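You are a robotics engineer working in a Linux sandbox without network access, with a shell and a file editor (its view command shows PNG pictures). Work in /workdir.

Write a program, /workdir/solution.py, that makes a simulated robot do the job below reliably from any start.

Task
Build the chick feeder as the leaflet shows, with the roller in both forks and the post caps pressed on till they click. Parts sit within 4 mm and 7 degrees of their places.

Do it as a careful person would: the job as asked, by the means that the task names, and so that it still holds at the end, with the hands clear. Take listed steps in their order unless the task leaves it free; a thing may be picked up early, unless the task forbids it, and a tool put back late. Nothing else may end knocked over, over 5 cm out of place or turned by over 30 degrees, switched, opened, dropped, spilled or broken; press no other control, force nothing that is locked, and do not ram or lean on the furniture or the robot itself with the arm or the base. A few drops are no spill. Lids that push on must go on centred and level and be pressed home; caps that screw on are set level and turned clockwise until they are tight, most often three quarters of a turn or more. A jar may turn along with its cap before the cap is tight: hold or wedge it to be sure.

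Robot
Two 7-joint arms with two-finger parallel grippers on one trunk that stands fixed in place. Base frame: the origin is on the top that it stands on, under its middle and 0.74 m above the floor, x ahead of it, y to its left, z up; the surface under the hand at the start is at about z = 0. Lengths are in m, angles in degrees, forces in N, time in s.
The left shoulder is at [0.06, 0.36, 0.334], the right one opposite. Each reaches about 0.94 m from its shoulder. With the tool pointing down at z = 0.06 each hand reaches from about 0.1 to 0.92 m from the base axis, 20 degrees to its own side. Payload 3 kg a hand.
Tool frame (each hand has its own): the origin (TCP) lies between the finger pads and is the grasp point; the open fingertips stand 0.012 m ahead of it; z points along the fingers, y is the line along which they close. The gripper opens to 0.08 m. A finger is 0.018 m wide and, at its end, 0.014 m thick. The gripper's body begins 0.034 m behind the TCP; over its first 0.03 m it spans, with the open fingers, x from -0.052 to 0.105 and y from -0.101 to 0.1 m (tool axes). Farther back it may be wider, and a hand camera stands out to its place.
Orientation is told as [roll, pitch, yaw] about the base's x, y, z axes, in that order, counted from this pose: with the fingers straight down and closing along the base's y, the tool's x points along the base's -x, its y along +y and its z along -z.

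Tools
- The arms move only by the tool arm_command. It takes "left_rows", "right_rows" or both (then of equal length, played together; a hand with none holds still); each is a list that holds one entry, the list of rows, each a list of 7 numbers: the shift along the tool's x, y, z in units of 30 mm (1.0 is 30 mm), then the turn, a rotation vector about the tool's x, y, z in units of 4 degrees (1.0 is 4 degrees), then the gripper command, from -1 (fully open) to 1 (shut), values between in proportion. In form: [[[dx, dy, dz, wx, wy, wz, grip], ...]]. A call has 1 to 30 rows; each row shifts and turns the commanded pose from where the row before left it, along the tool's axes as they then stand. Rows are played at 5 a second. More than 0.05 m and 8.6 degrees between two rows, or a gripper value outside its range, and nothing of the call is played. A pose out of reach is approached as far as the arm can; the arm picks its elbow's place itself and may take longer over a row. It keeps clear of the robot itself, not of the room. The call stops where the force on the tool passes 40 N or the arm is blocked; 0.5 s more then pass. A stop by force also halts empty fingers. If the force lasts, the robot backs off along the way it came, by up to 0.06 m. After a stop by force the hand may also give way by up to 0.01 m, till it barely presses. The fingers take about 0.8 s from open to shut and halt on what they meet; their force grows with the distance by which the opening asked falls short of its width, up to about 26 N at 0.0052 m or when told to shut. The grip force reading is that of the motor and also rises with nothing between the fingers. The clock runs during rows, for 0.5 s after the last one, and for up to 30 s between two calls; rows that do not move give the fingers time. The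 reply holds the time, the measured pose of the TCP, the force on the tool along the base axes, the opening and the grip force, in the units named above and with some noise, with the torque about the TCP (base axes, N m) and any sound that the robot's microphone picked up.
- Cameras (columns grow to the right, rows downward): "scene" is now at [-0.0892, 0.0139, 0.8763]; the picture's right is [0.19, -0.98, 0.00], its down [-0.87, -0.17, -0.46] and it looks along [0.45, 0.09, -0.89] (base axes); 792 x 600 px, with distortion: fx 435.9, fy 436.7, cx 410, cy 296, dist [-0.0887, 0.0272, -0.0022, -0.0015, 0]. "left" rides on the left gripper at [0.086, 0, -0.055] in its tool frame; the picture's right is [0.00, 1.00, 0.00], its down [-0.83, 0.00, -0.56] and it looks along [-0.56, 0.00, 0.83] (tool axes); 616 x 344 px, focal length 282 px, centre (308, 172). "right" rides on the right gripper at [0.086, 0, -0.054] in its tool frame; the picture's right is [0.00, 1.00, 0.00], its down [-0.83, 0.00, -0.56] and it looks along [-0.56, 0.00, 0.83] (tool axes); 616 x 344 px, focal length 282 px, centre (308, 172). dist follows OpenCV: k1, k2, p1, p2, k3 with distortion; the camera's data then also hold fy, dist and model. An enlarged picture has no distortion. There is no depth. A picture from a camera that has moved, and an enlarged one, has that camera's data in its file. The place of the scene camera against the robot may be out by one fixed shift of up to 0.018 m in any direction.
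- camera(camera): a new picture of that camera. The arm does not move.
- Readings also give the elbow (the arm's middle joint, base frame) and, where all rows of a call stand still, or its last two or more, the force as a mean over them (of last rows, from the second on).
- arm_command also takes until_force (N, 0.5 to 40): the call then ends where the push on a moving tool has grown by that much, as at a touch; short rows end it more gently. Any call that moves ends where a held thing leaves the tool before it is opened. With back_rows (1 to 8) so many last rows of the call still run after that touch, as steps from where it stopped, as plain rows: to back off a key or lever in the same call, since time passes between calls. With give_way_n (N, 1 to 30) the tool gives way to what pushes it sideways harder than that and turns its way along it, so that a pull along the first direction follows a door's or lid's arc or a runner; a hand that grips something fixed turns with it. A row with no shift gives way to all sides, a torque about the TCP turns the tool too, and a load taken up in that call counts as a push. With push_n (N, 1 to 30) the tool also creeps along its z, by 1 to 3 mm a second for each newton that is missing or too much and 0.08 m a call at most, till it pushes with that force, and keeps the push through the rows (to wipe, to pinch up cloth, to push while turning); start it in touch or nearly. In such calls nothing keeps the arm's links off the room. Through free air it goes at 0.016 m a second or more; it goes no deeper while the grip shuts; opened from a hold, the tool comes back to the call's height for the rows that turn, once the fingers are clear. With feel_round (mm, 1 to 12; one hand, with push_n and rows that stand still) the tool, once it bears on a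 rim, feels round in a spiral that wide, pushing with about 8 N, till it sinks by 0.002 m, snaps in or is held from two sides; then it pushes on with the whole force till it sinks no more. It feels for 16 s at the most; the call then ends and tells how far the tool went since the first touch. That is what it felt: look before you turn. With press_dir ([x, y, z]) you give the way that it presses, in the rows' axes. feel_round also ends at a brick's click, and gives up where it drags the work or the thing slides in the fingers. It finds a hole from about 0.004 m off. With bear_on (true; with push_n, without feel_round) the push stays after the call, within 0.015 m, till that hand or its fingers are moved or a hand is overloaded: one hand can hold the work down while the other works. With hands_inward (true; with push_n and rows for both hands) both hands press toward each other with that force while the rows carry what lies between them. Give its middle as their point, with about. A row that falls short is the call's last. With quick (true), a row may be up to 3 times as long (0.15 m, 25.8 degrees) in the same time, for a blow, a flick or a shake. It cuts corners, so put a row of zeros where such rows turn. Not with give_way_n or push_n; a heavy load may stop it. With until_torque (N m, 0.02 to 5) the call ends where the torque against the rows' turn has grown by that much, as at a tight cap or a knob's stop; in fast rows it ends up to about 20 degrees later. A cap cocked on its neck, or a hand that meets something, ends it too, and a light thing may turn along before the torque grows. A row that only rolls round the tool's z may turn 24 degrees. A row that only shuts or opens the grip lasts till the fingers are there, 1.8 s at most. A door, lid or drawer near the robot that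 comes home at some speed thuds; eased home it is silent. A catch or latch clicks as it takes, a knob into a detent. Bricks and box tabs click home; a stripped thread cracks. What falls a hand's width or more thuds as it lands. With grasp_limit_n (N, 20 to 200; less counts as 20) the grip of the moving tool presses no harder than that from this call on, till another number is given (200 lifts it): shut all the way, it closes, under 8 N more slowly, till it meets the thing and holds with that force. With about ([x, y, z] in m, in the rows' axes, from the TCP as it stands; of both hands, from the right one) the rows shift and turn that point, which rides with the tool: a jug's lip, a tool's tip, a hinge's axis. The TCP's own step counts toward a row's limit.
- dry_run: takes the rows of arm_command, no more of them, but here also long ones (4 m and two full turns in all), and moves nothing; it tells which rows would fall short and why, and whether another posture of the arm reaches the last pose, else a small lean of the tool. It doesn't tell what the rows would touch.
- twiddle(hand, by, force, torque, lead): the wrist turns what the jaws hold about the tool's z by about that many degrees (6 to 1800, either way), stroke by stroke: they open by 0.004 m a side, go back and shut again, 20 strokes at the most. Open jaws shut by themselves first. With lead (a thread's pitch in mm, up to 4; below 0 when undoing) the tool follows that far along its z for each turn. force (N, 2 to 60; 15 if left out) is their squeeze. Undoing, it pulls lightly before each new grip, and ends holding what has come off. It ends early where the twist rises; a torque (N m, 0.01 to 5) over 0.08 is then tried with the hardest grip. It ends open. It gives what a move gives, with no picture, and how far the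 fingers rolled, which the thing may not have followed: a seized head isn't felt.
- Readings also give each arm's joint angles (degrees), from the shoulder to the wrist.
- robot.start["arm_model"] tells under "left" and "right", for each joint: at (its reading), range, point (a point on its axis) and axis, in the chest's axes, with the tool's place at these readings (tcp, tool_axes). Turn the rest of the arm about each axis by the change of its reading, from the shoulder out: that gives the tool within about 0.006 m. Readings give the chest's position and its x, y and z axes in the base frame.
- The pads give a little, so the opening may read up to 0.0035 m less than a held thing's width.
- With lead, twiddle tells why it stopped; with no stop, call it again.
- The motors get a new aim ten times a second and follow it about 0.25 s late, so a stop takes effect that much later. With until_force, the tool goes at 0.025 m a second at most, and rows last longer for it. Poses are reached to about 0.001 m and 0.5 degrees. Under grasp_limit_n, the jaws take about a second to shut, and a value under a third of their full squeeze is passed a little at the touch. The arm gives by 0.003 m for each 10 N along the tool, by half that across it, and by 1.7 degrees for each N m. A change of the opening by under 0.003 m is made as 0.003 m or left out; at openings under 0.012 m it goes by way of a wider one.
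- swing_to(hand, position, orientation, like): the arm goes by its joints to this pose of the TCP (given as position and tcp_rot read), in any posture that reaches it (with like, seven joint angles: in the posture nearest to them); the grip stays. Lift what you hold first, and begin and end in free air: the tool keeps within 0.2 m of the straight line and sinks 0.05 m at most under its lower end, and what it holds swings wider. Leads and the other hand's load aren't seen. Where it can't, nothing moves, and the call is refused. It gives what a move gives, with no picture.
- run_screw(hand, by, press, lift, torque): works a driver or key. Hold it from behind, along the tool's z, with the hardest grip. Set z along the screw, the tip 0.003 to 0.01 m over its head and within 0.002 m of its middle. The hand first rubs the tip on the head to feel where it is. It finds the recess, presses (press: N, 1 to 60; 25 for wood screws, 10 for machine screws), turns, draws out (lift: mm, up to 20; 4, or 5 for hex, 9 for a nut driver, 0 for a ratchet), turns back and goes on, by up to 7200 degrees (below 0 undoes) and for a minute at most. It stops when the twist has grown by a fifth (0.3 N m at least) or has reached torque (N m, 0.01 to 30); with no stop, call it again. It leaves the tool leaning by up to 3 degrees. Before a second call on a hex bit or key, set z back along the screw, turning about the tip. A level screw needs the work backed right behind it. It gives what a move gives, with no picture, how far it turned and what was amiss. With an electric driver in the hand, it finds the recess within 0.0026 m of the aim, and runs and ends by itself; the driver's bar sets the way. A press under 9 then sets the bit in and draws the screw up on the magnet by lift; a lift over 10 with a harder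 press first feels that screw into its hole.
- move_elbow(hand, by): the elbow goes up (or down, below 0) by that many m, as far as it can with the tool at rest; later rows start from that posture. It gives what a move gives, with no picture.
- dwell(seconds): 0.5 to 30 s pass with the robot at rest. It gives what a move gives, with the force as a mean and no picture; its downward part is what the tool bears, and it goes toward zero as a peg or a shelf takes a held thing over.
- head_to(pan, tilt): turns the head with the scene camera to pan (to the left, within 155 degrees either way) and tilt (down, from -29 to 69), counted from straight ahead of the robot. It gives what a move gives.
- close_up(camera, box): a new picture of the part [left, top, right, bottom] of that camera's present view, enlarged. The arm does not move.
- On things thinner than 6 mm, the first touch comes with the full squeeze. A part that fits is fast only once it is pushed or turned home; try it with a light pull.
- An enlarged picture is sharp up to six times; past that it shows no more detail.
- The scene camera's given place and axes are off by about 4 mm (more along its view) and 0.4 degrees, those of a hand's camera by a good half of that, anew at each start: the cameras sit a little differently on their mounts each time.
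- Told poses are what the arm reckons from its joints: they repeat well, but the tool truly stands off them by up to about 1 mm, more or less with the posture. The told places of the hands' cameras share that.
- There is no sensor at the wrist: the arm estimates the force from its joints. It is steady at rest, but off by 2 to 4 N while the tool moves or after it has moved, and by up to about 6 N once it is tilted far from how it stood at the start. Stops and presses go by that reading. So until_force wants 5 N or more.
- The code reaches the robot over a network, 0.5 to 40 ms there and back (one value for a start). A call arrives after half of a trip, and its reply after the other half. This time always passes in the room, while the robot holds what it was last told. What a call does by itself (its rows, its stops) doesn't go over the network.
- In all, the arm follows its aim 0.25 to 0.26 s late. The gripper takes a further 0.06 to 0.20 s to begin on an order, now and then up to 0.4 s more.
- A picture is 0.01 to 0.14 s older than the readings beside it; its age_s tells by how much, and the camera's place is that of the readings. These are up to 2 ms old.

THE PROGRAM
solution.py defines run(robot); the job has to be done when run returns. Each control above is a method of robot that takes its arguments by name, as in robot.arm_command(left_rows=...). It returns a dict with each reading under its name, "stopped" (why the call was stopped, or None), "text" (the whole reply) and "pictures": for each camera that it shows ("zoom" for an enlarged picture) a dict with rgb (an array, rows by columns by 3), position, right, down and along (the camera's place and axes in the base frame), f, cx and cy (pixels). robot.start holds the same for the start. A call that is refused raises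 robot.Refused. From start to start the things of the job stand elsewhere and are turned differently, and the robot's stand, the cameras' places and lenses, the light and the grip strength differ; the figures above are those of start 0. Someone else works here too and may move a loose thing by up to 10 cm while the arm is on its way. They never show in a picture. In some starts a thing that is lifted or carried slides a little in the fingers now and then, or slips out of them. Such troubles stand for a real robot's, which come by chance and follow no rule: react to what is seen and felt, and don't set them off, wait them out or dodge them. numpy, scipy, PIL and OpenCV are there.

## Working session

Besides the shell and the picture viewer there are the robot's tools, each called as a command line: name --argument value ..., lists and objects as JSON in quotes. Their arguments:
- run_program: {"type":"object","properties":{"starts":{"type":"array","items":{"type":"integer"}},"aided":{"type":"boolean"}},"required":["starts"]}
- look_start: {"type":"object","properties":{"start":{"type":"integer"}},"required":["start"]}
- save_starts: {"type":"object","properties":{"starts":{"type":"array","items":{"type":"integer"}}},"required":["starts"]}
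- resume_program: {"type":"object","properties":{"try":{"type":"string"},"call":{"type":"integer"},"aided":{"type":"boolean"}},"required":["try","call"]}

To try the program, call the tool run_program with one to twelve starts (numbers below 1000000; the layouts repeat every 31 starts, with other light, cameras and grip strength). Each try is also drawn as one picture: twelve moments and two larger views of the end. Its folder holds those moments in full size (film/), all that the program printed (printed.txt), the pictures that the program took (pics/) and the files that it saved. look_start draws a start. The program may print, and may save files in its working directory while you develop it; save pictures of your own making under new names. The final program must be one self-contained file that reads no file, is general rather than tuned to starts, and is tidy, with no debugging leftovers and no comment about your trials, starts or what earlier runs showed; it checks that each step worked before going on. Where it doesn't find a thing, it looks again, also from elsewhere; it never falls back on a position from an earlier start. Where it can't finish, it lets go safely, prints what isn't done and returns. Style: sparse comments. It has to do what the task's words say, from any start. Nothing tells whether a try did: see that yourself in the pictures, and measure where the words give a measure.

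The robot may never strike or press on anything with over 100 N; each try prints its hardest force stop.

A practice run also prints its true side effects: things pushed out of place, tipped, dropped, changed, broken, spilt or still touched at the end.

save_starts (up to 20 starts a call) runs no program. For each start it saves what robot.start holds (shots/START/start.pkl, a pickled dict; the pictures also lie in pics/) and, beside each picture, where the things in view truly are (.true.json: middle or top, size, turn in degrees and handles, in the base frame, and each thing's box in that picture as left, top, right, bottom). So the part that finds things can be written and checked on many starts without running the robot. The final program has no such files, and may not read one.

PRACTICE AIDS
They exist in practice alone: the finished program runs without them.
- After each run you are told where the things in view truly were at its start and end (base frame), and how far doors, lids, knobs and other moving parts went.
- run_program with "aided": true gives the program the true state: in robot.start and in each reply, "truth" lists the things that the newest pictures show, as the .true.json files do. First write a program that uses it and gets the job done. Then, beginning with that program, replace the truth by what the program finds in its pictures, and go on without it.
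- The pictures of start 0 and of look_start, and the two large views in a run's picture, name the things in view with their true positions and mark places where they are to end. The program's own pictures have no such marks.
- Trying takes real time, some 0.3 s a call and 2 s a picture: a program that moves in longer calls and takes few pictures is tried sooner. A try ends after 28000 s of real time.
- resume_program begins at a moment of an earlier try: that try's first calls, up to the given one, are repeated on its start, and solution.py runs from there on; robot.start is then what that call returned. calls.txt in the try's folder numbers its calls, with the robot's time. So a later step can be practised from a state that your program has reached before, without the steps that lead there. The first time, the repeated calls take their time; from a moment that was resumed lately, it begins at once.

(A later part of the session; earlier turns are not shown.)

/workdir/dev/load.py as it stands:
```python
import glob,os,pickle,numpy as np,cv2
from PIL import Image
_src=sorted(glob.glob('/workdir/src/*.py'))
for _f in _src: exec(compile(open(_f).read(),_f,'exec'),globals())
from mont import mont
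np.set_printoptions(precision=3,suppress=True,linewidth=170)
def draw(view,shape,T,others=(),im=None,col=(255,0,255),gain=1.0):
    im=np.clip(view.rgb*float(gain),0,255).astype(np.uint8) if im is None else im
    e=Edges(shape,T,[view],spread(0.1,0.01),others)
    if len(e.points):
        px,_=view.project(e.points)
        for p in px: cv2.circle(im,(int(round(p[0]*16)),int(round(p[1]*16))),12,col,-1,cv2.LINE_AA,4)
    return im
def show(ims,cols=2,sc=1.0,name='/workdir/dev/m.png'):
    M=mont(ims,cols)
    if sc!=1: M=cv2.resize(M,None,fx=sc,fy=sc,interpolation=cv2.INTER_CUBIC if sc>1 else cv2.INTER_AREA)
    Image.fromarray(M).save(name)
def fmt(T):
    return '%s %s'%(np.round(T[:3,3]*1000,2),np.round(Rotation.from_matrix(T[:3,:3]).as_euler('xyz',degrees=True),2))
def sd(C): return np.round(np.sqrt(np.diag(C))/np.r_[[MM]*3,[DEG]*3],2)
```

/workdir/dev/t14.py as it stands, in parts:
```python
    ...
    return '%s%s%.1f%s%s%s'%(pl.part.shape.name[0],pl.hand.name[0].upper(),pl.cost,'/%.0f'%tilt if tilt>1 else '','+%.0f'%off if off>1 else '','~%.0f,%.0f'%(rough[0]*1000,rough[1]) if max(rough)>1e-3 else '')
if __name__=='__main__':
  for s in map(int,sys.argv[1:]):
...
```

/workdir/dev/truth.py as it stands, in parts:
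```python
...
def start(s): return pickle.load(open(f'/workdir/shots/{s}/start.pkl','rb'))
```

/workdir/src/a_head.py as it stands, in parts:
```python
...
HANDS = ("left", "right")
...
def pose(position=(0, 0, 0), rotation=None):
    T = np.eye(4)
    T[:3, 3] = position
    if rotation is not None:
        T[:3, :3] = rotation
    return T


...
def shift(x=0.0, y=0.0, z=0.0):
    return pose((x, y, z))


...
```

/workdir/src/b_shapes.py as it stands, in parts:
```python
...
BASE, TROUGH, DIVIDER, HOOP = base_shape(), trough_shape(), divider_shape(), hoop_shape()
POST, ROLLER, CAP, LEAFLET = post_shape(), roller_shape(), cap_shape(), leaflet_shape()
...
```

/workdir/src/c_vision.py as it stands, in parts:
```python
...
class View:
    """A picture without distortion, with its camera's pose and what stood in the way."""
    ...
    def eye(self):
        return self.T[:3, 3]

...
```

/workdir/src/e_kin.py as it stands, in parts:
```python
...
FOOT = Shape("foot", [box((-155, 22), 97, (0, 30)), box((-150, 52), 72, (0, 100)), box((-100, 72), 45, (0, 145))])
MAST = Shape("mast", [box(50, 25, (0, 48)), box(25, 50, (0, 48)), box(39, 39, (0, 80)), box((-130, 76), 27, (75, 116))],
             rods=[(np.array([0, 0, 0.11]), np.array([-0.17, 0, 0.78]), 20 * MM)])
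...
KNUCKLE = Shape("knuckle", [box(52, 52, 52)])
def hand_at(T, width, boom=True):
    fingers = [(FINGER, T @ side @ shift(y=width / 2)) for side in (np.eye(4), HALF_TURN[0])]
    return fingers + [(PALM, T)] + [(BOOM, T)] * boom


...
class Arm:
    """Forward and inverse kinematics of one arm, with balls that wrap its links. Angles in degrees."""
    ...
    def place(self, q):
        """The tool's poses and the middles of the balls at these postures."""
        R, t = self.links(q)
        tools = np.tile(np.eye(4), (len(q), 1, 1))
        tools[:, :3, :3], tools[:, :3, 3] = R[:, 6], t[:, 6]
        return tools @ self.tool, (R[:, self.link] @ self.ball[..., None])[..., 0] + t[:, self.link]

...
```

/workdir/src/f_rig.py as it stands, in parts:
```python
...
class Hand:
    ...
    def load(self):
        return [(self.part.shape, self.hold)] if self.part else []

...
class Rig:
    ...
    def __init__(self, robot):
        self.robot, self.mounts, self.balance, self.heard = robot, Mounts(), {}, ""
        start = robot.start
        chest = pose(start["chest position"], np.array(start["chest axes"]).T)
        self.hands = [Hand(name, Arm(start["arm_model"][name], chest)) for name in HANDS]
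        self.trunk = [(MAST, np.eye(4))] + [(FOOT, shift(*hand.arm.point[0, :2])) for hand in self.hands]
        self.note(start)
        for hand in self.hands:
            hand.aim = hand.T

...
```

```bash
cd /workdir && cat $(ls -d runs/*/ | tail -1)log.txt | cut -c1-260
```

```text
SURVEY t=52 base [385.2 90.0 38.0][0.0 0.0 89.9] ['t', 'd', 'd', 'h', 'h', 'h', 'h', 'h', 'p', 'p', 'r', 'c', 'c'] {'left': '[0.0 1.0 0.3][-0.1 -0.0 -0.0]', 'right': '[-0.7 -1.7 2.3][0.1 -0.1 -0.0]', 'scene': '[-1.5 0.1 3.3][0.2 -0.1 -0.4]'} ['s', 'l', 'l', 'l
#30 t=52 PICK trough right cost 0.5 tool [0.0 0.0 26.0][0.0 -0.0 0.0] part [217.8 78.4 -0.6][-0.2 -0.1 73.1]
  sight pic 15 [-0.96 -0.80 -0.23][0.03 0.16 -0.06] err[-0.2 -0.4 -0.8] tilt 0
  sight pic 16 [-0.13 -0.07 0.20][0.03 0.10 0.04] err[-0.3 -0.5 -0.6] tilt 0
  #37 t=60 arm_c r {'until_force': 7} [216.6 77.1 25.2] F [0.0, 0.3, -0.7] w 0.0741  
  sight pic 17 [-0.02 -0.20 0.23][-0.12 0.02 0.02] err[-0.3 -0.6 -0.4] tilt 0
  held [55.9] hold vs nominal [-0.28 0.05 -0.29][-0.15 0.05 -0.05]
  measure pic 18 sup [0.81 0.60] dhold [0.02 0.03 -0.35][-0.02 0.16 -0.23] vs seat [0.32 -0.24 46.22][-0.07 0.21 -0.38] dbase [0.00 0.00 0.00] err[0.6 -0.2 -0.8] tilt 0
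  measure pic 20 sup [0.79 0.65] dhold [0.45 -0.02 -0.26][-0.12 0.03 0.26] vs seat [0.59 -0.26 9.99][-0.19 0.24 0.32] dbase [-0.53 0.00 -0.03] err[0.3 -0.1 -1.0] tilt 0
  #51 t=71 arm_c r {'until_force': 6} [383.8 90.1 63.5] F [0.9, 0.4, -2.7] w 0.0559 stopped in row 7 (right hand): the force on the tool changed by as much as was asked; the commanded  
  lower ->6.2 (entry 7) True
  #52 t=75 arm_c r {'push_n': 10, 'feel_round': 3} [384.7 88.5 56.7] F [-1.0, -0.2, -3.6] w 0.0559 stopped in row 5 (right hand): it sank and bears again, or is held from two sides; the commanded pos ['the right tool went since the first touch: [0.0008, -0.001
  #53 t=76 arm_c r {'until_force': 10} [384.9 88.8 56.5] F [-1.9, -1.5, 1.4] w 0.0559  
  lower ->-0.8 (entry 7) False
  measure pic 22 sup [0.78 0.68] dhold [-0.30 0.25 0.27][-0.17 -0.11 -0.22] vs seat [-0.11 -0.57 -0.69][-0.05 0.14 0.10] dbase [0.50 -0.00 0.15] err[0.1 -0.5 -0.6] tilt 0
  BUILT trough [0.04 -0.79 -0.80][0.03 0.09 0.11] err[0.2 0.3 -0.7] tilt 0
#58 t=79 PICK divider left cost 0.9 tool [0.0 0.0 52.0][0.0 -0.0 -90.0] part [279.2 -149.6 4.3][0.0 0.0 89.7]
  sight pic 25 [0.46 0.56 -0.60][0.04 0.05 0.79] err[-0.3 1.0 -0.3] tilt 0
  sight pic 26 [-0.07 -0.18 -0.02][0.05 -0.05 -0.41] err[-0.4 0.8 -0.3] tilt 0
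  #67 t=92 arm_c l {'until_force': 7} [279.1 -149.0 55.4] F [2.7, 1.9, 0.7] w 0.023  
  sight pic 27 [0.19 0.17 -0.24][0.06 -0.15 -0.15] err[-0.3 0.9 -0.5] tilt 0
  held [4.4] hold vs nominal [0.62 -0.22 -0.26][-0.02 0.18 -0.10]
  measure pic 28 sup [0.80 0.00] dhold [1.48 0.31 1.25][-0.14 0.04 -0.19] vs seat [1.48 0.25 78.03][-0.06 0.13 -0.12] dbase [0.52 0.26 0.08] err[1.1 0.3 0.4] tilt 0
  measure pic 30 sup [0.79 0.00] dhold [0.17 0.47 -0.12][-0.01 0.03 -0.06] vs seat [0.22 0.16 39.97][-0.06 0.16 -0.32] dbase [-0.13 0.50 -0.06] err[0.8 0.7 0.4] tilt 0
  #81 t=103 arm_c l {'until_force': 6} [384.7 65.9 115.2] F [1.9, 1.8, 0.0] w 0.0044  
  lower ->31.2 (entry 37) False
  #82 t=110 arm_c l {'until_force': 10} [385.3 65.5 85.2] F [1.1, 0.7, 0.0] w 0.0044 stopped in row 29 (left hand): the force on the tool changed by as much as was asked; the commanded  
  lower ->1.2 (entry 37) True
  measure pic 32 sup [0.76 0.00] dhold [-0.07 0.09 -0.56][0.06 0.20 0.05] vs seat [1.21 -0.30 0.74][0.11 0.16 0.17] dbase [-0.09 -0.08 -0.15] err[1.6 0.3 0.0] tilt 0
  BUILT divider [-0.32 -0.00 -0.01][-0.05 -0.16 0.12] err[-0.1 0.7 -0.7] tilt 0
#87 t=112 PICK divider left cost 0.9 tool [0.0 0.0 52.0][0.0 -0.0 -90.0] part [279.6 -199.8 3.7][-0.0 0.0 90.0]
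  sight pic 35 [0.07 0.61 -0.20][-0.01 0.01 0.42] err[-0.3 0.9 -0.5] tilt 0
  sight pic 36 [0.21 0.13 -0.36][0.00 0.00 0.01] err[-0.1 1.0 -0.9] tilt 0
  #93 t=119 arm_c l {'until_force': 7} [280.6 -198.7 55.1] F [0.1, 1.4, 0.3] w 0.0235  
  sight pic 37 [0.16 0.04 -0.19][0.03 -0.02 -0.21] err[0.1 1.0 -1.1] tilt 0
  held [4.6] hold vs nominal [0.31 -0.09 0.19][-0.12 0.08 -0.18]
  measure pic 38 sup [0.83 0.00] dhold [2.72 0.43 0.53][-0.10 -1.88 -0.22] vs seat [3.42 0.99 76.97][-0.08 -2.10 -0.00] dbase [0.02 -0.11 0.14] err[1.6 0.4 -0.7] tilt 0
  measure pic 40 sup [0.82 0.00] dhold [-1.15 0.02 1.04][-0.04 1.94 -0.03] vs seat [-0.64 0.54 41.34][-0.03 1.73 0.15] dbase [-0.07 -0.07 -0.07] err[1.5 0.9 -0.3] tilt 2
  #112 t=135 arm_c l {'until_force': 6} [383.9 114.0 116.0] F [1.5, 0.9, 0.0] w 0.0046  
  lower ->32.0 (entry 37) False
  #113 t=141 arm_c l {'until_force': 10} [384.2 114.6 84.9] F [0.4, 0.7, 1.1] w 0.0046 stopped in row 30 (left hand): the force on the tool changed by as much as was asked; the commanded  
  lower ->0.9 (entry 37) True
  measure pic 42 sup [0.83 0.00] dhold [-0.10 0.10 -0.15][0.02 0.33 -0.07] vs seat [0.65 0.53 0.51][0.01 0.26 0.13] dbase [0.01 0.12 0.12] err[1.6 1.1 0.1] tilt 0
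  BUILT divider [-0.47 0.40 -0.31][-0.08 -0.13 -0.03] err[0.3 1.0 -0.7] tilt 0
#118 t=144 PICK hoop left cost 0.3 tool [0.0 0.0 92.5][0.0 -0.0 90.0] part [417.4 -147.9 4.1][0.9 2.8 -90.0]
  sight pic 45 [0.60 2.01 0.01][0.45 0.02 0.01] err[2.2 1.4 -1.0] tilt 3
  sight pic 46 [0.10 0.25 0.24][0.07 0.09 0.25] err[2.4 1.6 -0.8] tilt 3
  #125 t=151 arm_c l {'until_force': 7} [416.4 -151.2 96.8] F [0.7, 3.1, 0.5] w 0.0225  
  !! Moved the hoop has been moved
Traceback (most recent call last):
  File "solution.py", line 1604, in run
    try: _run(spy)
         ~~~~^^^^^
  File "solution.py", line 1538, in run
    Job(robot).work()
    ~~~~~~~~~~~~~~~^^
  File "solution.py", line 1533, in work
    self.build(step)
    ~~~~~~~~~~^^^^^^
  File "solution.py", line 1575, in g
    r=f(self,*a,**k)
  File "solution.py", line 1521, in build
    self.pick(plan)
    ~~~~~~~~~^^^^^^
  File "solution.py", line 1575, in g
    r=f(self,*a,**k)
  File "solution.py", line 1404, in pick
    self.sight(part, views, 1.0)
    ~~~~~~~~~~^^^^^^^^^^^^^^^^^^
  File "solution.py", line 1575, in g
    r=f(self,*a,**k)
  File "solution.py", line 1379, in sight
    raise Moved(f"the {shape.name} has been moved")
<run_path>.Moved: the hoop has been moved

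END t=151 calls 126 real 128 cpu 18
```

```bash
cd /workdir && wc -l src/*.py && cat > dev/lg.py <<'E'
from truth import *
import sys
SH={s.name:s for s in (BASE,TROUGH,DIVIDER,HOOP,POST,ROLLER,CAP)}
_arms=None
def logof(run):
    d=sorted(glob.glob(f'/workdir/runs/{run}*/log.pkl'))[-1]; return pickle.load(open(d,'rb'))
def viewof(e):
    global _arms
    if _arms is None:
        st=start(0); chest=pose(st["chest position"], np.array(st["chest axes"]).T); _arms={n:Arm(st['arm_model'][n],chest) for n in HANDS}
    p=dict(e,rgb=cv2.imdecode(e['jpg'],1)); cam=e['cam']; B=[(MAST,np.eye(4))]+[(FOOT,shift(0.06,y)) for y in(-.36,.36)]
    for n,(T,w,q,_,_) in e['hands'].items():
        B+=hand_at(T,w,boom=cam!=n)
        if cam!=n: B+=[(KNUCKLE,shift(*b)) for b in _arms[n].place(q[None])[1][0]]
    return View(p,cam,e['mend'][cam],B,e['balance'].get(cam,1.0))
def things_of(e):
    P=[(SH[n],T) for n,T,b,h in e['parts'] or [] if not h]+([(BASE,e['base'])] if e['base'] is not None else [])
    H=[(SH[n],T@hold) for T,w,q,n,hold in e['hands'].values() if n]
    return P,H
if __name__=='__main__':
    L=logof(sys.argv[1]); ims=[]; over=sys.argv[2][-1]=='o'
    for k in sys.argv[4:]:
        e=L[int(k)]; v=viewof(e); im=v.rgb.copy(); P,H=things_of(e)
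        if over:
            for sh,T in P+H: im=draw(v,sh,T,[x for x in P+H if x[1] is not T],im,(255,255,0) if any(T is t for _,t in H) else (255,0,255))
        if im.shape[0]>400: im=cv2.resize(im,None,fx=400/im.shape[0],fy=400/im.shape[0],interpolation=cv2.INTER_AREA)
        cv2.putText(im,k+' '+e['tag'],(5,20),0,0.6,(255,255,0),1); ims.append(im)
    show(ims,int(sys.argv[2].rstrip('o')),float(sys.argv[3]))
E
cd dev && python3 lg.py 016 3 0.85 20 21 30 31 40 45 46 47 39
```

```text
   92 src/a_head.py
  188 src/b_shapes.py
  224 src/c_vision.py
  133 src/d_find.py
  147 src/e_kin.py
  165 src/f_rig.py
  258 src/g_plan.py
  331 src/h_job.py
 1538 total
```

View /workdir/dev/m.png

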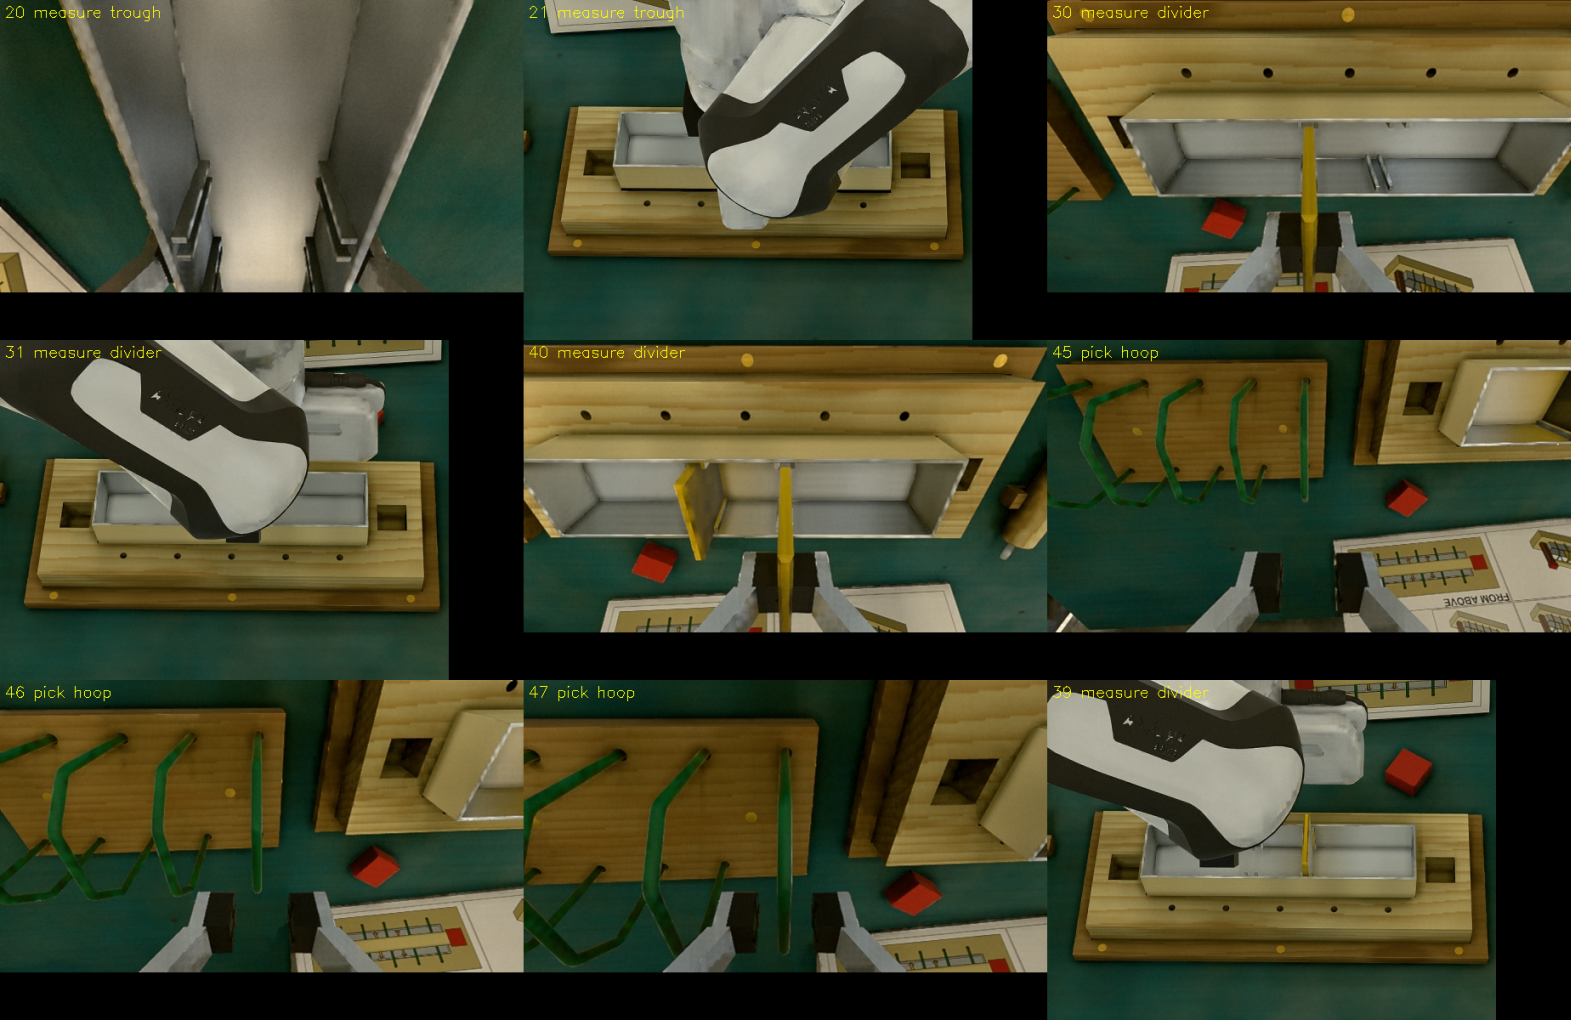

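```bash
cd /workdir && ls . src dev runs && wc -l src/*.py && cat src/a_head.py src/b_shapes.py src/c_vision.py
```

```text
.:
dev
pics
runs
shots
solution.py
src
start0

dev:
build.sh
dbg.py
exlib.py
lg.py
load.py
m.png
m1.png
m2.png
m3.png
ml.py
mont.py
mp.py
plot.py
rect.py
t1.py
t10.py
t11.py
t12.py
t13.py
t14.py
t15.py
t2.py
t3.py
t4.py
t5.py
t6.py
t7.py
t8.py
t9.py
top.py
truth.py
x1.py
x2.py
x3.py
x4.py
x5.py
xh.py

runs:
002_start1
004_start36
005_start0
006_start0
007_start0
008_start0
009_start0
010_start0
011_start0
012_start0
013_start0
014_start40
014_start41
014_start42
014_start43
014_start44
014_start45
014_start46
014_start47
014_start48
014_start49
014_start50
014_start51
015_start0
016_start0

src:
a_head.py
b_shapes.py
c_vision.py
d_find.py
e_kin.py
f_rig.py
g_plan.py
h_job.py
   92 src/a_head.py
  188 src/b_shapes.py
  224 src/c_vision.py
  133 src/d_find.py
  147 src/e_kin.py
  165 src/f_rig.py
  258 src/g_plan.py
  331 src/h_job.py
 1538 total
"""Builds the chick feeder: trough, dividers, hoops, posts, roller, caps.

Poses are 4x4 matrices in the base frame. Parts are found by colour, located by fitting
their edges to pictures, and measured again in the fingers just before they go in.
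"""
import copy
import itertools
from collections import namedtuple

import cv2
import numpy as np
from scipy.spatial.distance import cdist
from scipy.spatial.transform import Rotation

MM = 0.001
DEG = np.pi / 180
HANDS = ("left", "right")
UP = np.array([0.0, 0.0, 1.0])


class Trouble(Exception):
    """A step did not work out."""


# ---------------------------------------------------------------- poses

def pose(position=(0, 0, 0), rotation=None):
    T = np.eye(4)
    T[:3, 3] = position
    if rotation is not None:
        T[:3, :3] = rotation
    return T


def turn(vector):
    return Rotation.from_rotvec(vector).as_matrix()


def spin(x=0.0, y=0.0, z=0.0):
    return pose(rotation=Rotation.from_euler("xyz", [x, y, z], degrees=True).as_matrix())


def shift(x=0.0, y=0.0, z=0.0):
    return pose((x, y, z))


def inverse(T):
    return pose(-T[:3, :3].T @ T[:3, 3], T[:3, :3].T)


def carry(T, points):
    return np.asarray(points, float) @ T[:3, :3].T + T[:3, 3]


def nudged(T, delta):
    """T shifted by delta[:3] and turned about its own origin by delta[3:], in base axes."""
    return pose(T[:3, 3] + delta[:3], turn(delta[3:]) @ T[:3, :3])


def offset(A, B):
    """The nudge that takes A to B."""
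    return np.r_[B[:3, 3] - A[:3, 3], Rotation.from_matrix(B[:3, :3] @ A[:3, :3].T).as_rotvec()]


def apart(A, B):
    """Distance in m and angle in degrees between two poses."""
    d = offset(A, B)
    return np.linalg.norm(d[:3]), np.linalg.norm(d[3:]) / DEG


def unit(v):
    v = np.asarray(v, float)
    return v / np.maximum(np.linalg.norm(v, axis=-1, keepdims=True), 1e-12)


def spread(mm, degrees, axes=None):
    """Covariance of a pose from its standard deviations along and about the given axes."""
    C = np.diag(np.r_[np.broadcast_to(mm, 3) * MM, np.broadcast_to(degrees, 3) * DEG] ** 2)
    if axes is None:
        return C
    A = np.kron(np.eye(2), axes[:3, :3])
    return A @ C @ A.T


def lever(arm):
    """Takes a nudge about one point to the same motion about the point that lies arm from it."""
    A = np.eye(6)
    A[:3, 3:] = np.cross(np.eye(3), arm).T
    return A


POINTING_DOWN = spin(y=180)


# ---------------------------------------------------------------- shapes

def box(x, y, z):
    """A box from its extents in mm; one number stands for plus and minus that much."""
    span = np.array([(-e, e) if np.isscalar(e) else sorted(e) for e in (x, y, z)], float) * MM
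    return span.mean(1), (span[:, 1] - span[:, 0]) / 2


def box_edges(solid):
    middle, half = solid
    corners = [np.array(s) for s in itertools.product((-1, 1), repeat=3)]
    return [(middle + half * a, middle + half * b)
            for a, b in itertools.combinations(corners, 2) if np.abs(a - b).sum() == 2]


def outline(points, closed=True):
    points = np.array(points, float) * MM
    return list(zip(points, np.roll(points, -1, 0)))[:None if closed else -1]


def rectangle(x, y, z, at=0.0):
    return outline([(at + a * x, b * y, z) for a, b in ((-1, -1), (1, -1), (1, 1), (-1, 1))])


def circle(x, y, z, radius):
    angles = np.arange(10) * np.pi / 5
    radius /= np.cos(np.pi / 10)
    return outline([(x + radius * np.cos(a), y + radius * np.sin(a), z) for a in angles])


def along(a, b, step, margin=0.0):
    length = np.linalg.norm(b - a)
    count = max(1, int(round(length / step)))
    margin = min(margin / length, 0.3)
    return a + np.outer(margin + (1 - 2 * margin) * (np.arange(count) + 0.5) / count, b - a)


class Shape:
    """A part as boxes and round rods, with the edges that show in a picture."""

    def __init__(self, name, boxes=(), rods=(), edges=(), twins=(), step=4 * MM):
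        self.name, self.boxes, self.rods = name, list(boxes), list(rods)
        self.twins = [np.eye(4)] + list(twins)
        lines = [(a, b, 0.0) for a, b in edges] + [(a, b, s * r) for a, b, r in rods for s in (-1, 1)]
        spots = [along(a, b, step, 0.5 * MM + abs(r) / 2) for a, b, r in lines]
        self.line = np.concatenate([[i] * len(s) for i, s in enumerate(spots)] or [[]]).astype(int)
        self.spots = np.vstack(spots or [np.zeros((0, 3))])
        self.tangent = np.array([unit(b - a) for a, b, _ in lines]).reshape(-1, 3)[self.line]
        self.radius = np.array([r for _, _, r in lines])[self.line]
        self.run = np.array([np.linalg.norm(b - a) / len(s) for (a, b, _), s in zip(lines, spots)])[self.line]

        self.blocks = [(pose(middle), half) for middle, half in self.boxes]
        for a, b, r in self.rods:
            x = unit(b - a)
            y = unit(np.cross(np.eye(3)[np.argmin(np.abs(x))], x))
            frame = pose((a + b) / 2, np.column_stack([x, y, np.cross(x, y)]))
            self.blocks.append((frame, np.array([np.linalg.norm(b - a) / 2, r, r])))
        signs = np.array(list(itertools.product((-1, 1), repeat=3)))
        self.corners = np.vstack([carry(frame, signs * half) for frame, half in self.blocks])
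        self.middle = (self.corners.min(0) + self.corners.max(0)) / 2
        self.half = np.ptp(self.corners, axis=0) / 2


HOOP_AT = np.arange(-2, 3) * 48.0
HOOP_SPAN = 41.0
DIVIDER_AT = (-24.0, 24.0)
POST_AT = (-143.0, 143.0)
BASE_HEIGHT = 38 * MM
HALF_TURN = [spin(z=180)]


def base_shape():
    """Origin in the middle of the top face, x along the board."""
    edges = rectangle(170, 60, 0) + rectangle(120.8, 28.8, 0)
    for x in POST_AT:
        edges += rectangle(13.4, 13.4, 0, at=x)
    for x, y in itertools.product(HOOP_AT, (-HOOP_SPAN, HOOP_SPAN)):
        edges += circle(x, y, 0, 3.0)
    return Shape("base", [box(170, 60, (-38, 0))], edges=edges, twins=HALF_TURN, step=6 * MM)


def trough_shape():
    """Origin in the middle of the underside, x along it."""
    boxes = [box(120, 28, (0, 2))]
    edges = box_edges(box(120, 28, (0, 40))) + rectangle(117.8, 25.8, 40)
    for s in (-1, 1):
        boxes += [box(120, (25.8 * s, 28 * s), (0, 40)), box((117.8 * s, 120 * s), 28, (0, 40))]
        for x, k in itertools.product(DIVIDER_AT, (-1, 1)):
            rib = [(3.25, 25.8), (3.25, 21.3), (5.5, 21.3), (5.5, 25.8)]
            edges += outline([(x + k * a, s * b, 38.2) for a, b in rib], closed=False)
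    return Shape("trough", boxes, edges=edges, twins=HALF_TURN, step=5 * MM)


def divider_shape():
    """Origin in the middle of the lower edge, x through the plate."""
    plate = box(2.5, 25, (0, 58))
    over = shift(z=58 * MM) @ spin(x=180)
    return Shape("divider", [plate], edges=box_edges(plate), twins=HALF_TURN + [over, over @ spin(z=180)],
                 step=2.5 * MM)


def hoop_shape():
    """Origin between the tips of the legs, y from leg to leg."""
    half = [(0, HOOP_SPAN, 0), (0, HOOP_SPAN, 72), (0, 21.2, 91.5)]
    path = [(x, -y, z) for x, y, z in half] + half[::-1]
    return Shape("hoop", rods=[(a, b, 2.45 * MM) for a, b in outline(path, closed=False)], twins=HALF_TURN,
                 step=3 * MM)


def post_shape():
    """Origin in the middle of the foot, x along the slot of the fork."""
    slot, root = 4.0, 119.0
    boxes = [box(13, 13, (0, root))] + [box(13, (slot * s, 13 * s), (root, 145)) for s in (-1, 1)]
    face = [(-13, 0), (13, 0), (13, 145), (slot, 145), (slot, root), (-slot, root), (-slot, 145), (-13, 145)]
    edges = [e for x in (-13, 13) for e in outline([(x, y, z) for y, z in face])]
    edges += [e for y, z in face for e in outline([(-13, y, z), (13, y, z)], closed=False)]
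    return Shape("post", boxes, edges=edges, twins=HALF_TURN, step=3 * MM)


def roller_shape():
    """Origin in the middle, x along the axle."""
    def rod(a, b, radius):
        return np.array([a, 0, 0]) * MM, np.array([b, 0, 0]) * MM, radius * MM

    return Shape("roller", rods=[rod(-128.5, 128.5, 13), rod(-153, -128.5, 3), rod(128.5, 153, 3)], twins=HALF_TURN)


def cap_shape():
    """Origin in the middle of the open underside."""
    lid = box(17, 17, (0, 18))
    return Shape("cap", [lid], edges=box_edges(lid), twins=[spin(z=a) for a in (90, 180, 270)], step=2 * MM)


def leaflet_shape():
    """The printed side: origin in the middle of its lower edge, z up the sheet, x into it."""
    face = outline([(0, -210, 0), (0, 210, 0), (0, 210, 303), (0, -210, 303)])
    return Shape("leaflet", [box((0, 2), 210, (0, 303))], edges=face, step=10 * MM)


BASE, TROUGH, DIVIDER, HOOP = base_shape(), trough_shape(), divider_shape(), hoop_shape()
POST, ROLLER, CAP, LEAFLET = post_shape(), roller_shape(), cap_shape(), leaflet_shape()


class Solids:
    """Boxes in the room, for lines of sight and for clearance."""

    def __init__(self, placed=()):
        blocks = [(T @ frame, half) for shape, T in placed for frame, half in shape.blocks]
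        self.axes = np.array([T[:3, :3] for T, _ in blocks]).reshape(-1, 3, 3)
        self.middle = np.array([T[:3, 3] for T, _ in blocks]).reshape(-1, 3)
        self.half = np.array([half for _, half in blocks]).reshape(-1, 3)

    def local(self, points):
        return (points[None] - self.middle[:, None]) @ self.axes

    def hide(self, eye, points, grow=0.0):
        """Which of the points cannot be seen from the eye."""
        start = self.local(eye[None])
        way = self.local(points) - start
        way[np.abs(way) < 1e-9] = 1e-9
        half = self.half[:, None] + grow
        near, far = (-half - start) / way, (half - start) / way
        enter, leave = np.minimum(near, far).max(2), np.maximum(near, far).min(2)
        return ((enter < leave) & (enter < 1) & (leave > 0)).any(0)

    def distance(self, points):
        """From each point to the nearest box; below zero inside one."""
        if not len(self.half):
            return np.full(len(points), 1.0)
        beyond = np.abs(self.local(points)) - self.half[:, None]
        return (np.linalg.norm(np.maximum(beyond, 0), axis=2) + np.minimum(beyond.max(2), 0)).min(0)

    def gap(self, other):
        """A lower bound of the distance between two sets of boxes."""
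        between = other.middle[None] - self.middle[:, None]
        reach = np.linalg.norm(self.half, axis=1)[:, None] + np.linalg.norm(other.half, axis=1)
        rough = np.linalg.norm(between, axis=2) - reach
        i, j = np.nonzero(rough < 0.06)
        if not len(i):
            return 0.06
        A, B = self.axes[i].transpose(0, 2, 1), other.axes[j].transpose(0, 2, 1)
        crossed = unit(np.cross(A[:, :, None], B[:, None]).reshape(-1, 9, 3) + 1e-9)
        ways = np.concatenate([A, B, crossed], 1)
        gaps = (np.abs(ways @ between[i, j, :, None]) - np.abs(ways @ self.axes[i]) @ self.half[i, :, None]
                - np.abs(ways @ other.axes[j]) @ other.half[j, :, None])
        return min(gaps.max(1).min(), 0.06)


# ---------------------------------------------------------------- pictures and edge fitting

GAMMA = 2.2


class View:
    """A picture without distortion, with its camera's pose and what stood in the way."""

    def __init__(self, picture, camera, mend=None, blockers=(), balance=1.0):
        self.camera, self.blockers, self.balance = camera, list(blockers), balance
        self.f, self.centre = picture["f"], np.array([picture["cx"], picture["cy"]])
        rgb = np.ascontiguousarray(picture["rgb"])
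        if "dist" in picture:
            lens = np.array([[self.f, 0, self.centre[0]], [0, picture["fy"], self.centre[1]], [0, 0, 1]])
            plain = lens.copy()
            plain[1, 1] = self.f
            rgb = cv2.undistort(rgb, lens, np.asarray(picture["dist"], float), None, plain)
        self.rgb = rgb
        self.size = np.array(rgb.shape[1::-1])
        axes = np.column_stack([picture[k] for k in ("right", "down", "along")])
        self.told = pose(picture["position"], Rotation.from_matrix(axes).as_matrix())
        self.T = self.told if mend is None else self.told @ mend
        self._smooth = None

    @property
    def eye(self):
        return self.T[:3, 3]

    def project(self, points):
        local = (np.asarray(points, float) - self.eye) @ self.T[:3, :3]
        depth = np.maximum(local[..., 2], 1e-4)
        return local[..., :2] / depth[..., None] * self.f + self.centre - 0.5, depth

    def rays(self, pixels):
        flat = (np.asarray(pixels, float) + 0.5 - self.centre) / self.f
        return np.concatenate([flat, np.ones_like(flat[..., :1])], -1) @ self.T[:3, :3].T

    def at_height(self, pixels, z):
        rays = self.rays(pixels)
        return self.eye + rays * ((z - self.eye[2]) / np.minimum(rays[..., 2:], -1e-3))

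    def shows(self, pixels, margin=2):
        return ((pixels > margin) & (pixels < self.size - 1 - margin)).all(-1)

    def sharpen(self, tiles, zoom):
        """Enlarges this picture and lays enlarged pictures of its parts over it."""
        self.f, self.centre, self.size = self.f * zoom, self.centre * zoom, (self.size * zoom).astype(int)
        whole = cv2.resize(self.rgb, tuple(self.size), interpolation=cv2.INTER_CUBIC)
        self.rgb = whole.copy()
        for tile in tiles:
            corners = (tile.size - 1) * np.array([[0, 0], [1, 0], [1, 1], [0, 1]])
            there = self.project(self.eye + tile.rays(corners))[0]
            warp = cv2.getPerspectiveTransform(np.float32(corners), np.float32(there))
            patch = cv2.warpPerspective(tile.rgb, warp, tuple(self.size))
            inside = cv2.warpPerspective(np.ones(tile.size[::-1], np.float32), warp, tuple(self.size)) > 0.999
            self.rgb[inside] = np.minimum(patch[inside] * (whole[inside].mean() / patch[inside].mean()), 255)

    def marks(self, tint):
        """1 where the picture has that tint, -1 where it has not, 0 where something is in the way."""
        rgb = cv2.GaussianBlur(self.rgb.astype(np.float32), (0, 0), 0.8) * np.float32(self.balance)
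        marks = 2 * cv2.morphologyEx(np.uint8(tint(rgb)), cv2.MORPH_OPEN, np.ones((3, 3))).astype(np.int8) - 1
        for shape, T in self.blockers:
            for corners in carry(T, shape.corners).reshape(-1, 8, 3):
                pixels, depth = self.project(corners)
                if depth.min() > 5 * MM:
                    cv2.fillConvexPoly(marks, cv2.convexHull(pixels.astype(np.int32)), 0)
        marks[[0, -1]] = marks[:, [0, -1]] = 0
        return marks

    def read(self, image, points):
        pixels = np.clip(np.rint(self.project(points)[0]), 0, self.size - 1).astype(int)
        return image[pixels[..., 1], pixels[..., 0]]

    def sample(self, pixels):
        """Brightness and two colour differences at a grid of pixels."""
        if self._smooth is None:
            mix = np.array([[0.3, 0.5, 0.2], [0.9, -0.9, 0.0], [0.3, 0.3, -0.6]], np.float32)
            self._smooth = cv2.GaussianBlur((self.rgb.astype(np.float32) / 255) ** GAMMA, (0, 0), 0.8) @ mix.T
        pixels = pixels.astype(np.float32)
        return cv2.remap(self._smooth, pixels[..., 0], pixels[..., 1], cv2.INTER_LINEAR,
                         borderMode=cv2.BORDER_REPLICATE)


class Edges:
    """The colour steps that pictures show across the visible edges of a shape at one pose."""

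    PEAKS = 5

    def __init__(self, shape, T, views, cov, others=()):
        own, rest = Solids([(shape, T)]), list(others)
        found = [self.gather(shape, T, view, cov, own, Solids(rest + view.blockers)) for view in views]
        counts = [len(f[0]) for f in found]
        self.view = np.repeat(np.arange(len(views)), counts)
        self.slope, self.steps, self.strength, self.grain, self.weight, self.line, self.points = (
            np.concatenate(column) for column in zip(*found))

    def gather(self, shape, T, view, cov, own, rest):
        points, tangent = carry(T, shape.spots), shape.tangent @ T[:3, :3].T
        normal = unit(np.cross(tangent, points - view.eye))
        points = points + normal * shape.radius[:, None]
        normal = unit(np.cross(tangent, points - view.eye))
        sight = unit(points - view.eye)
        pixels, depth = view.project(points)
        length = np.linalg.norm(np.cross(tangent, sight), axis=1)
        keep = view.shows(pixels) & (length > 0.15)
        index = np.flatnonzero(keep)
        probe = points[index] + (normal * np.sign(shape.radius)[:, None] - 2 * sight)[index] * (
            0.42 * np.abs(shape.radius[index, None]))
        index = index[~own.hide(view.eye, probe, -0.15 * MM) & ~rest.hide(view.eye, points[index] - sight[index] * MM)]
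        if not len(index):
            empty = np.zeros((0, self.PEAKS))
            return np.zeros((0, 6)), empty, empty, empty[:, 0], empty[:, 0], np.zeros(0, int), np.zeros((0, 3))
        points, tangent, normal, pixels = points[index], tangent[index], normal[index], pixels[index]

        lengthwise = (view.project(points + tangent * 1e-4)[0] - pixels) / 1e-4
        across = unit(lengthwise)[:, ::-1] * (1, -1)
        scale = (((view.project(points + normal * 1e-4)[0] - pixels) / 1e-4) * across).sum(1)
        across, scale = across * np.sign(scale)[:, None], np.abs(scale)
        slope = np.hstack([normal, np.cross(points - T[:3, 3], normal)])
        reach = np.clip((3 * np.sqrt(((slope @ cov) * slope).sum(1)) + 0.7 * MM) * scale, 4, 120)
        ticks = np.arange(-int(reach.max()) - 2, int(reach.max()) + 3)

        line = pixels[:, None] + ticks[None, :, None] * across[:, None]
        stride = lengthwise * np.minimum(shape.run[index], 12 / np.linalg.norm(lengthwise, axis=1))[:, None]
        profile = np.mean([view.sample(line + k * stride[:, None]) for k in (-0.4, -0.2, 0, 0.2, 0.4)], axis=0)
        change = np.linalg.norm(profile[:, 2:] - profile[:, :-2], axis=2) / 2
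        light = GAMMA * (cv2.blur(profile[:, 1:-1, 0], (9, 1)) ** (1 / GAMMA) + 0.1) ** GAMMA
        left, middle, right = change[:, :-2], change[:, 1:-1], change[:, 2:]
        contrast = (middle / light[:, 1:-1]) ** 2
        peak = (middle > left) & (middle >= right) & (np.abs(ticks[2:-2]) <= reach[:, None]) & view.shows(line[:, 2:-2], 1)
        strength = np.where(peak, contrast / (contrast + 0.035 ** 2), 0)
        place = ticks[2:-2] + np.clip(0.5 * (left - right) / np.minimum(left - 2 * middle + right, -1e-6), -0.5, 0.5)
        best = np.argsort(-strength, axis=1)[:, :self.PEAKS]
        steps = np.take_along_axis(place, best, 1) / scale[:, None]
        grain = np.hypot(0.12 * MM, 0.4 / scale)
        seen = shape.run[index] * length[index]
        weight = seen / np.sqrt(np.bincount(shape.line[index], seen)[shape.line[index]] * 10 * MM)
        return slope, steps, np.take_along_axis(strength, best, 1), grain, weight, shape.line[index], points

    def match(self, deltas, blur):
        """For each nudge and edge spot: the step that suits best, and how well."""
        miss = self.steps[None] - (deltas @ self.slope.T)[..., None]
        width = np.hypot(blur, 1.5 * self.grain)[None, :, None]
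        fit = self.strength[None] * np.exp(-0.5 * (miss / width).astype(np.float32) ** 2)
        best = fit.argmax(2)[..., None]
        return np.take_along_axis(miss, best, 2)[..., 0], np.take_along_axis(fit, best, 2)[..., 0]

    def solve(self, starts, blurs, mean, information):
        deltas = starts
        outer = (self.slope[:, :, None] * self.slope[:, None]).reshape(-1, 36)
        for blur in blurs:
            miss, fit = self.match(deltas, blur)
            weight = fit * self.weight / (self.grain ** 2 + blur ** 2)
            known = (weight @ outer).reshape(-1, 6, 6) + information
            pull = (weight * miss) @ self.slope + (mean - deltas) @ information
            deltas = deltas + np.linalg.solve(known, pull[..., None])[..., 0]
        score = self.match(deltas, blurs[-1])[1] @ self.weight
        score -= 0.05 * (((deltas - mean) @ information) * (deltas - mean)).sum(1)
        return deltas, score, known


class Fit:
    """The pose of a shape that suits the pictures best, from a guess and its covariance.

    `support` is the share of its visible edges that the pictures confirm.
    """

    def __init__(self, shape, guess, cov, views, others=(), tries=120):
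        self.T, self.cov, self.support, self.seen = guess, cov, 0.0, 0.0
        self.supports = np.zeros(len(views))
        information = np.linalg.inv(cov)
        noise = np.random.default_rng(0).standard_normal((tries, 6))
        noise[0] = 0
        for share, count in ((1.0, tries), (0.3, tries // 3), (0.05, 1)):
            edges = Edges(shape, self.T, views, cov * share ** 2, others)
            if len(edges.weight) < 4:
                return
            reach = np.sqrt(((edges.slope @ cov) * edges.slope).sum(1).mean()) * share
            starts = noise[:max(count, 1)] @ np.linalg.cholesky(cov).T * share
            mean = offset(self.T, guess)
            deltas, score, _ = edges.solve(starts, [0.5 * reach, 0.35 * reach, 0.25 * reach, 0.15 * reach], mean, information)
            deltas = deltas[np.argsort(-score)[:12]]
            deltas, score, known = edges.solve(deltas, [0.1 * reach, 0.05 * reach, 0, 0, 0], mean, information)
            best = score.argmax()
            self.T, self.cov = nudged(self.T, deltas[best]), np.linalg.inv(known[best])
        self.miss, self.fit = (a[0] for a in edges.match(deltas[best][None], 0.25 * MM))
        self.edges, self.seen = edges, edges.weight.sum()
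        self.support = self.fit @ edges.weight / self.seen
        shares = np.bincount(edges.view, edges.weight, len(views))
        self.supports = np.bincount(edges.view, self.fit * edges.weight, len(views)) / np.maximum(shares, 1e-9)


class Mounts:
    """How the cameras truly sit and where the base is, from every sighting of the base so far."""

    CAMERAS = ("left", "right", "scene")

    def __init__(self):
        self.sightings = []
        self.mend = {camera: np.eye(4) for camera in self.CAMERAS}
        self.base = None

    def add(self, view, fit):
        seen = view.told @ inverse(view.T) @ fit.T
        self.sightings.append((view.camera, view.told, seen, fit.cov))
        level = pose((*seen[:2, 3], BASE_HEIGHT)) @ spin(z=np.arctan2(seen[1, 0], seen[0, 0]) / DEG)
        priors = [spread(1.8, 0.25), spread(1.8, 0.25), spread(12, 0.7), spread((100, 100, 0.5), (0.03, 0.03, 10))]
        known, pull = np.zeros((24, 24)), np.zeros(24)
        for i, prior in enumerate(priors):
            known[6 * i:6 * i + 6, 6 * i:6 * i + 6] = np.linalg.inv(prior)
        for camera, told, seen, cov in self.sightings:
            arm = lever(seen[:3, 3] - told[:3, 3])
            slope = np.zeros((6, 24))
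            i = 6 * self.CAMERAS.index(camera)
            slope[:, i:i + 6] = -arm @ np.kron(np.eye(2), told[:3, :3])
            slope[:, 18:] = np.eye(6)
            weight = np.linalg.inv(4 * cov + arm @ spread(0.4, 0.06) @ arm.T)
            known += slope.T @ weight @ slope
            pull += slope.T @ weight @ offset(level, seen)
        solution = np.linalg.solve(known, pull).reshape(4, 6)
        self.mend = {camera: nudged(np.eye(4), delta) for camera, delta in zip(self.CAMERAS, solution)}
        self.base = nudged(level, solution[3])
```

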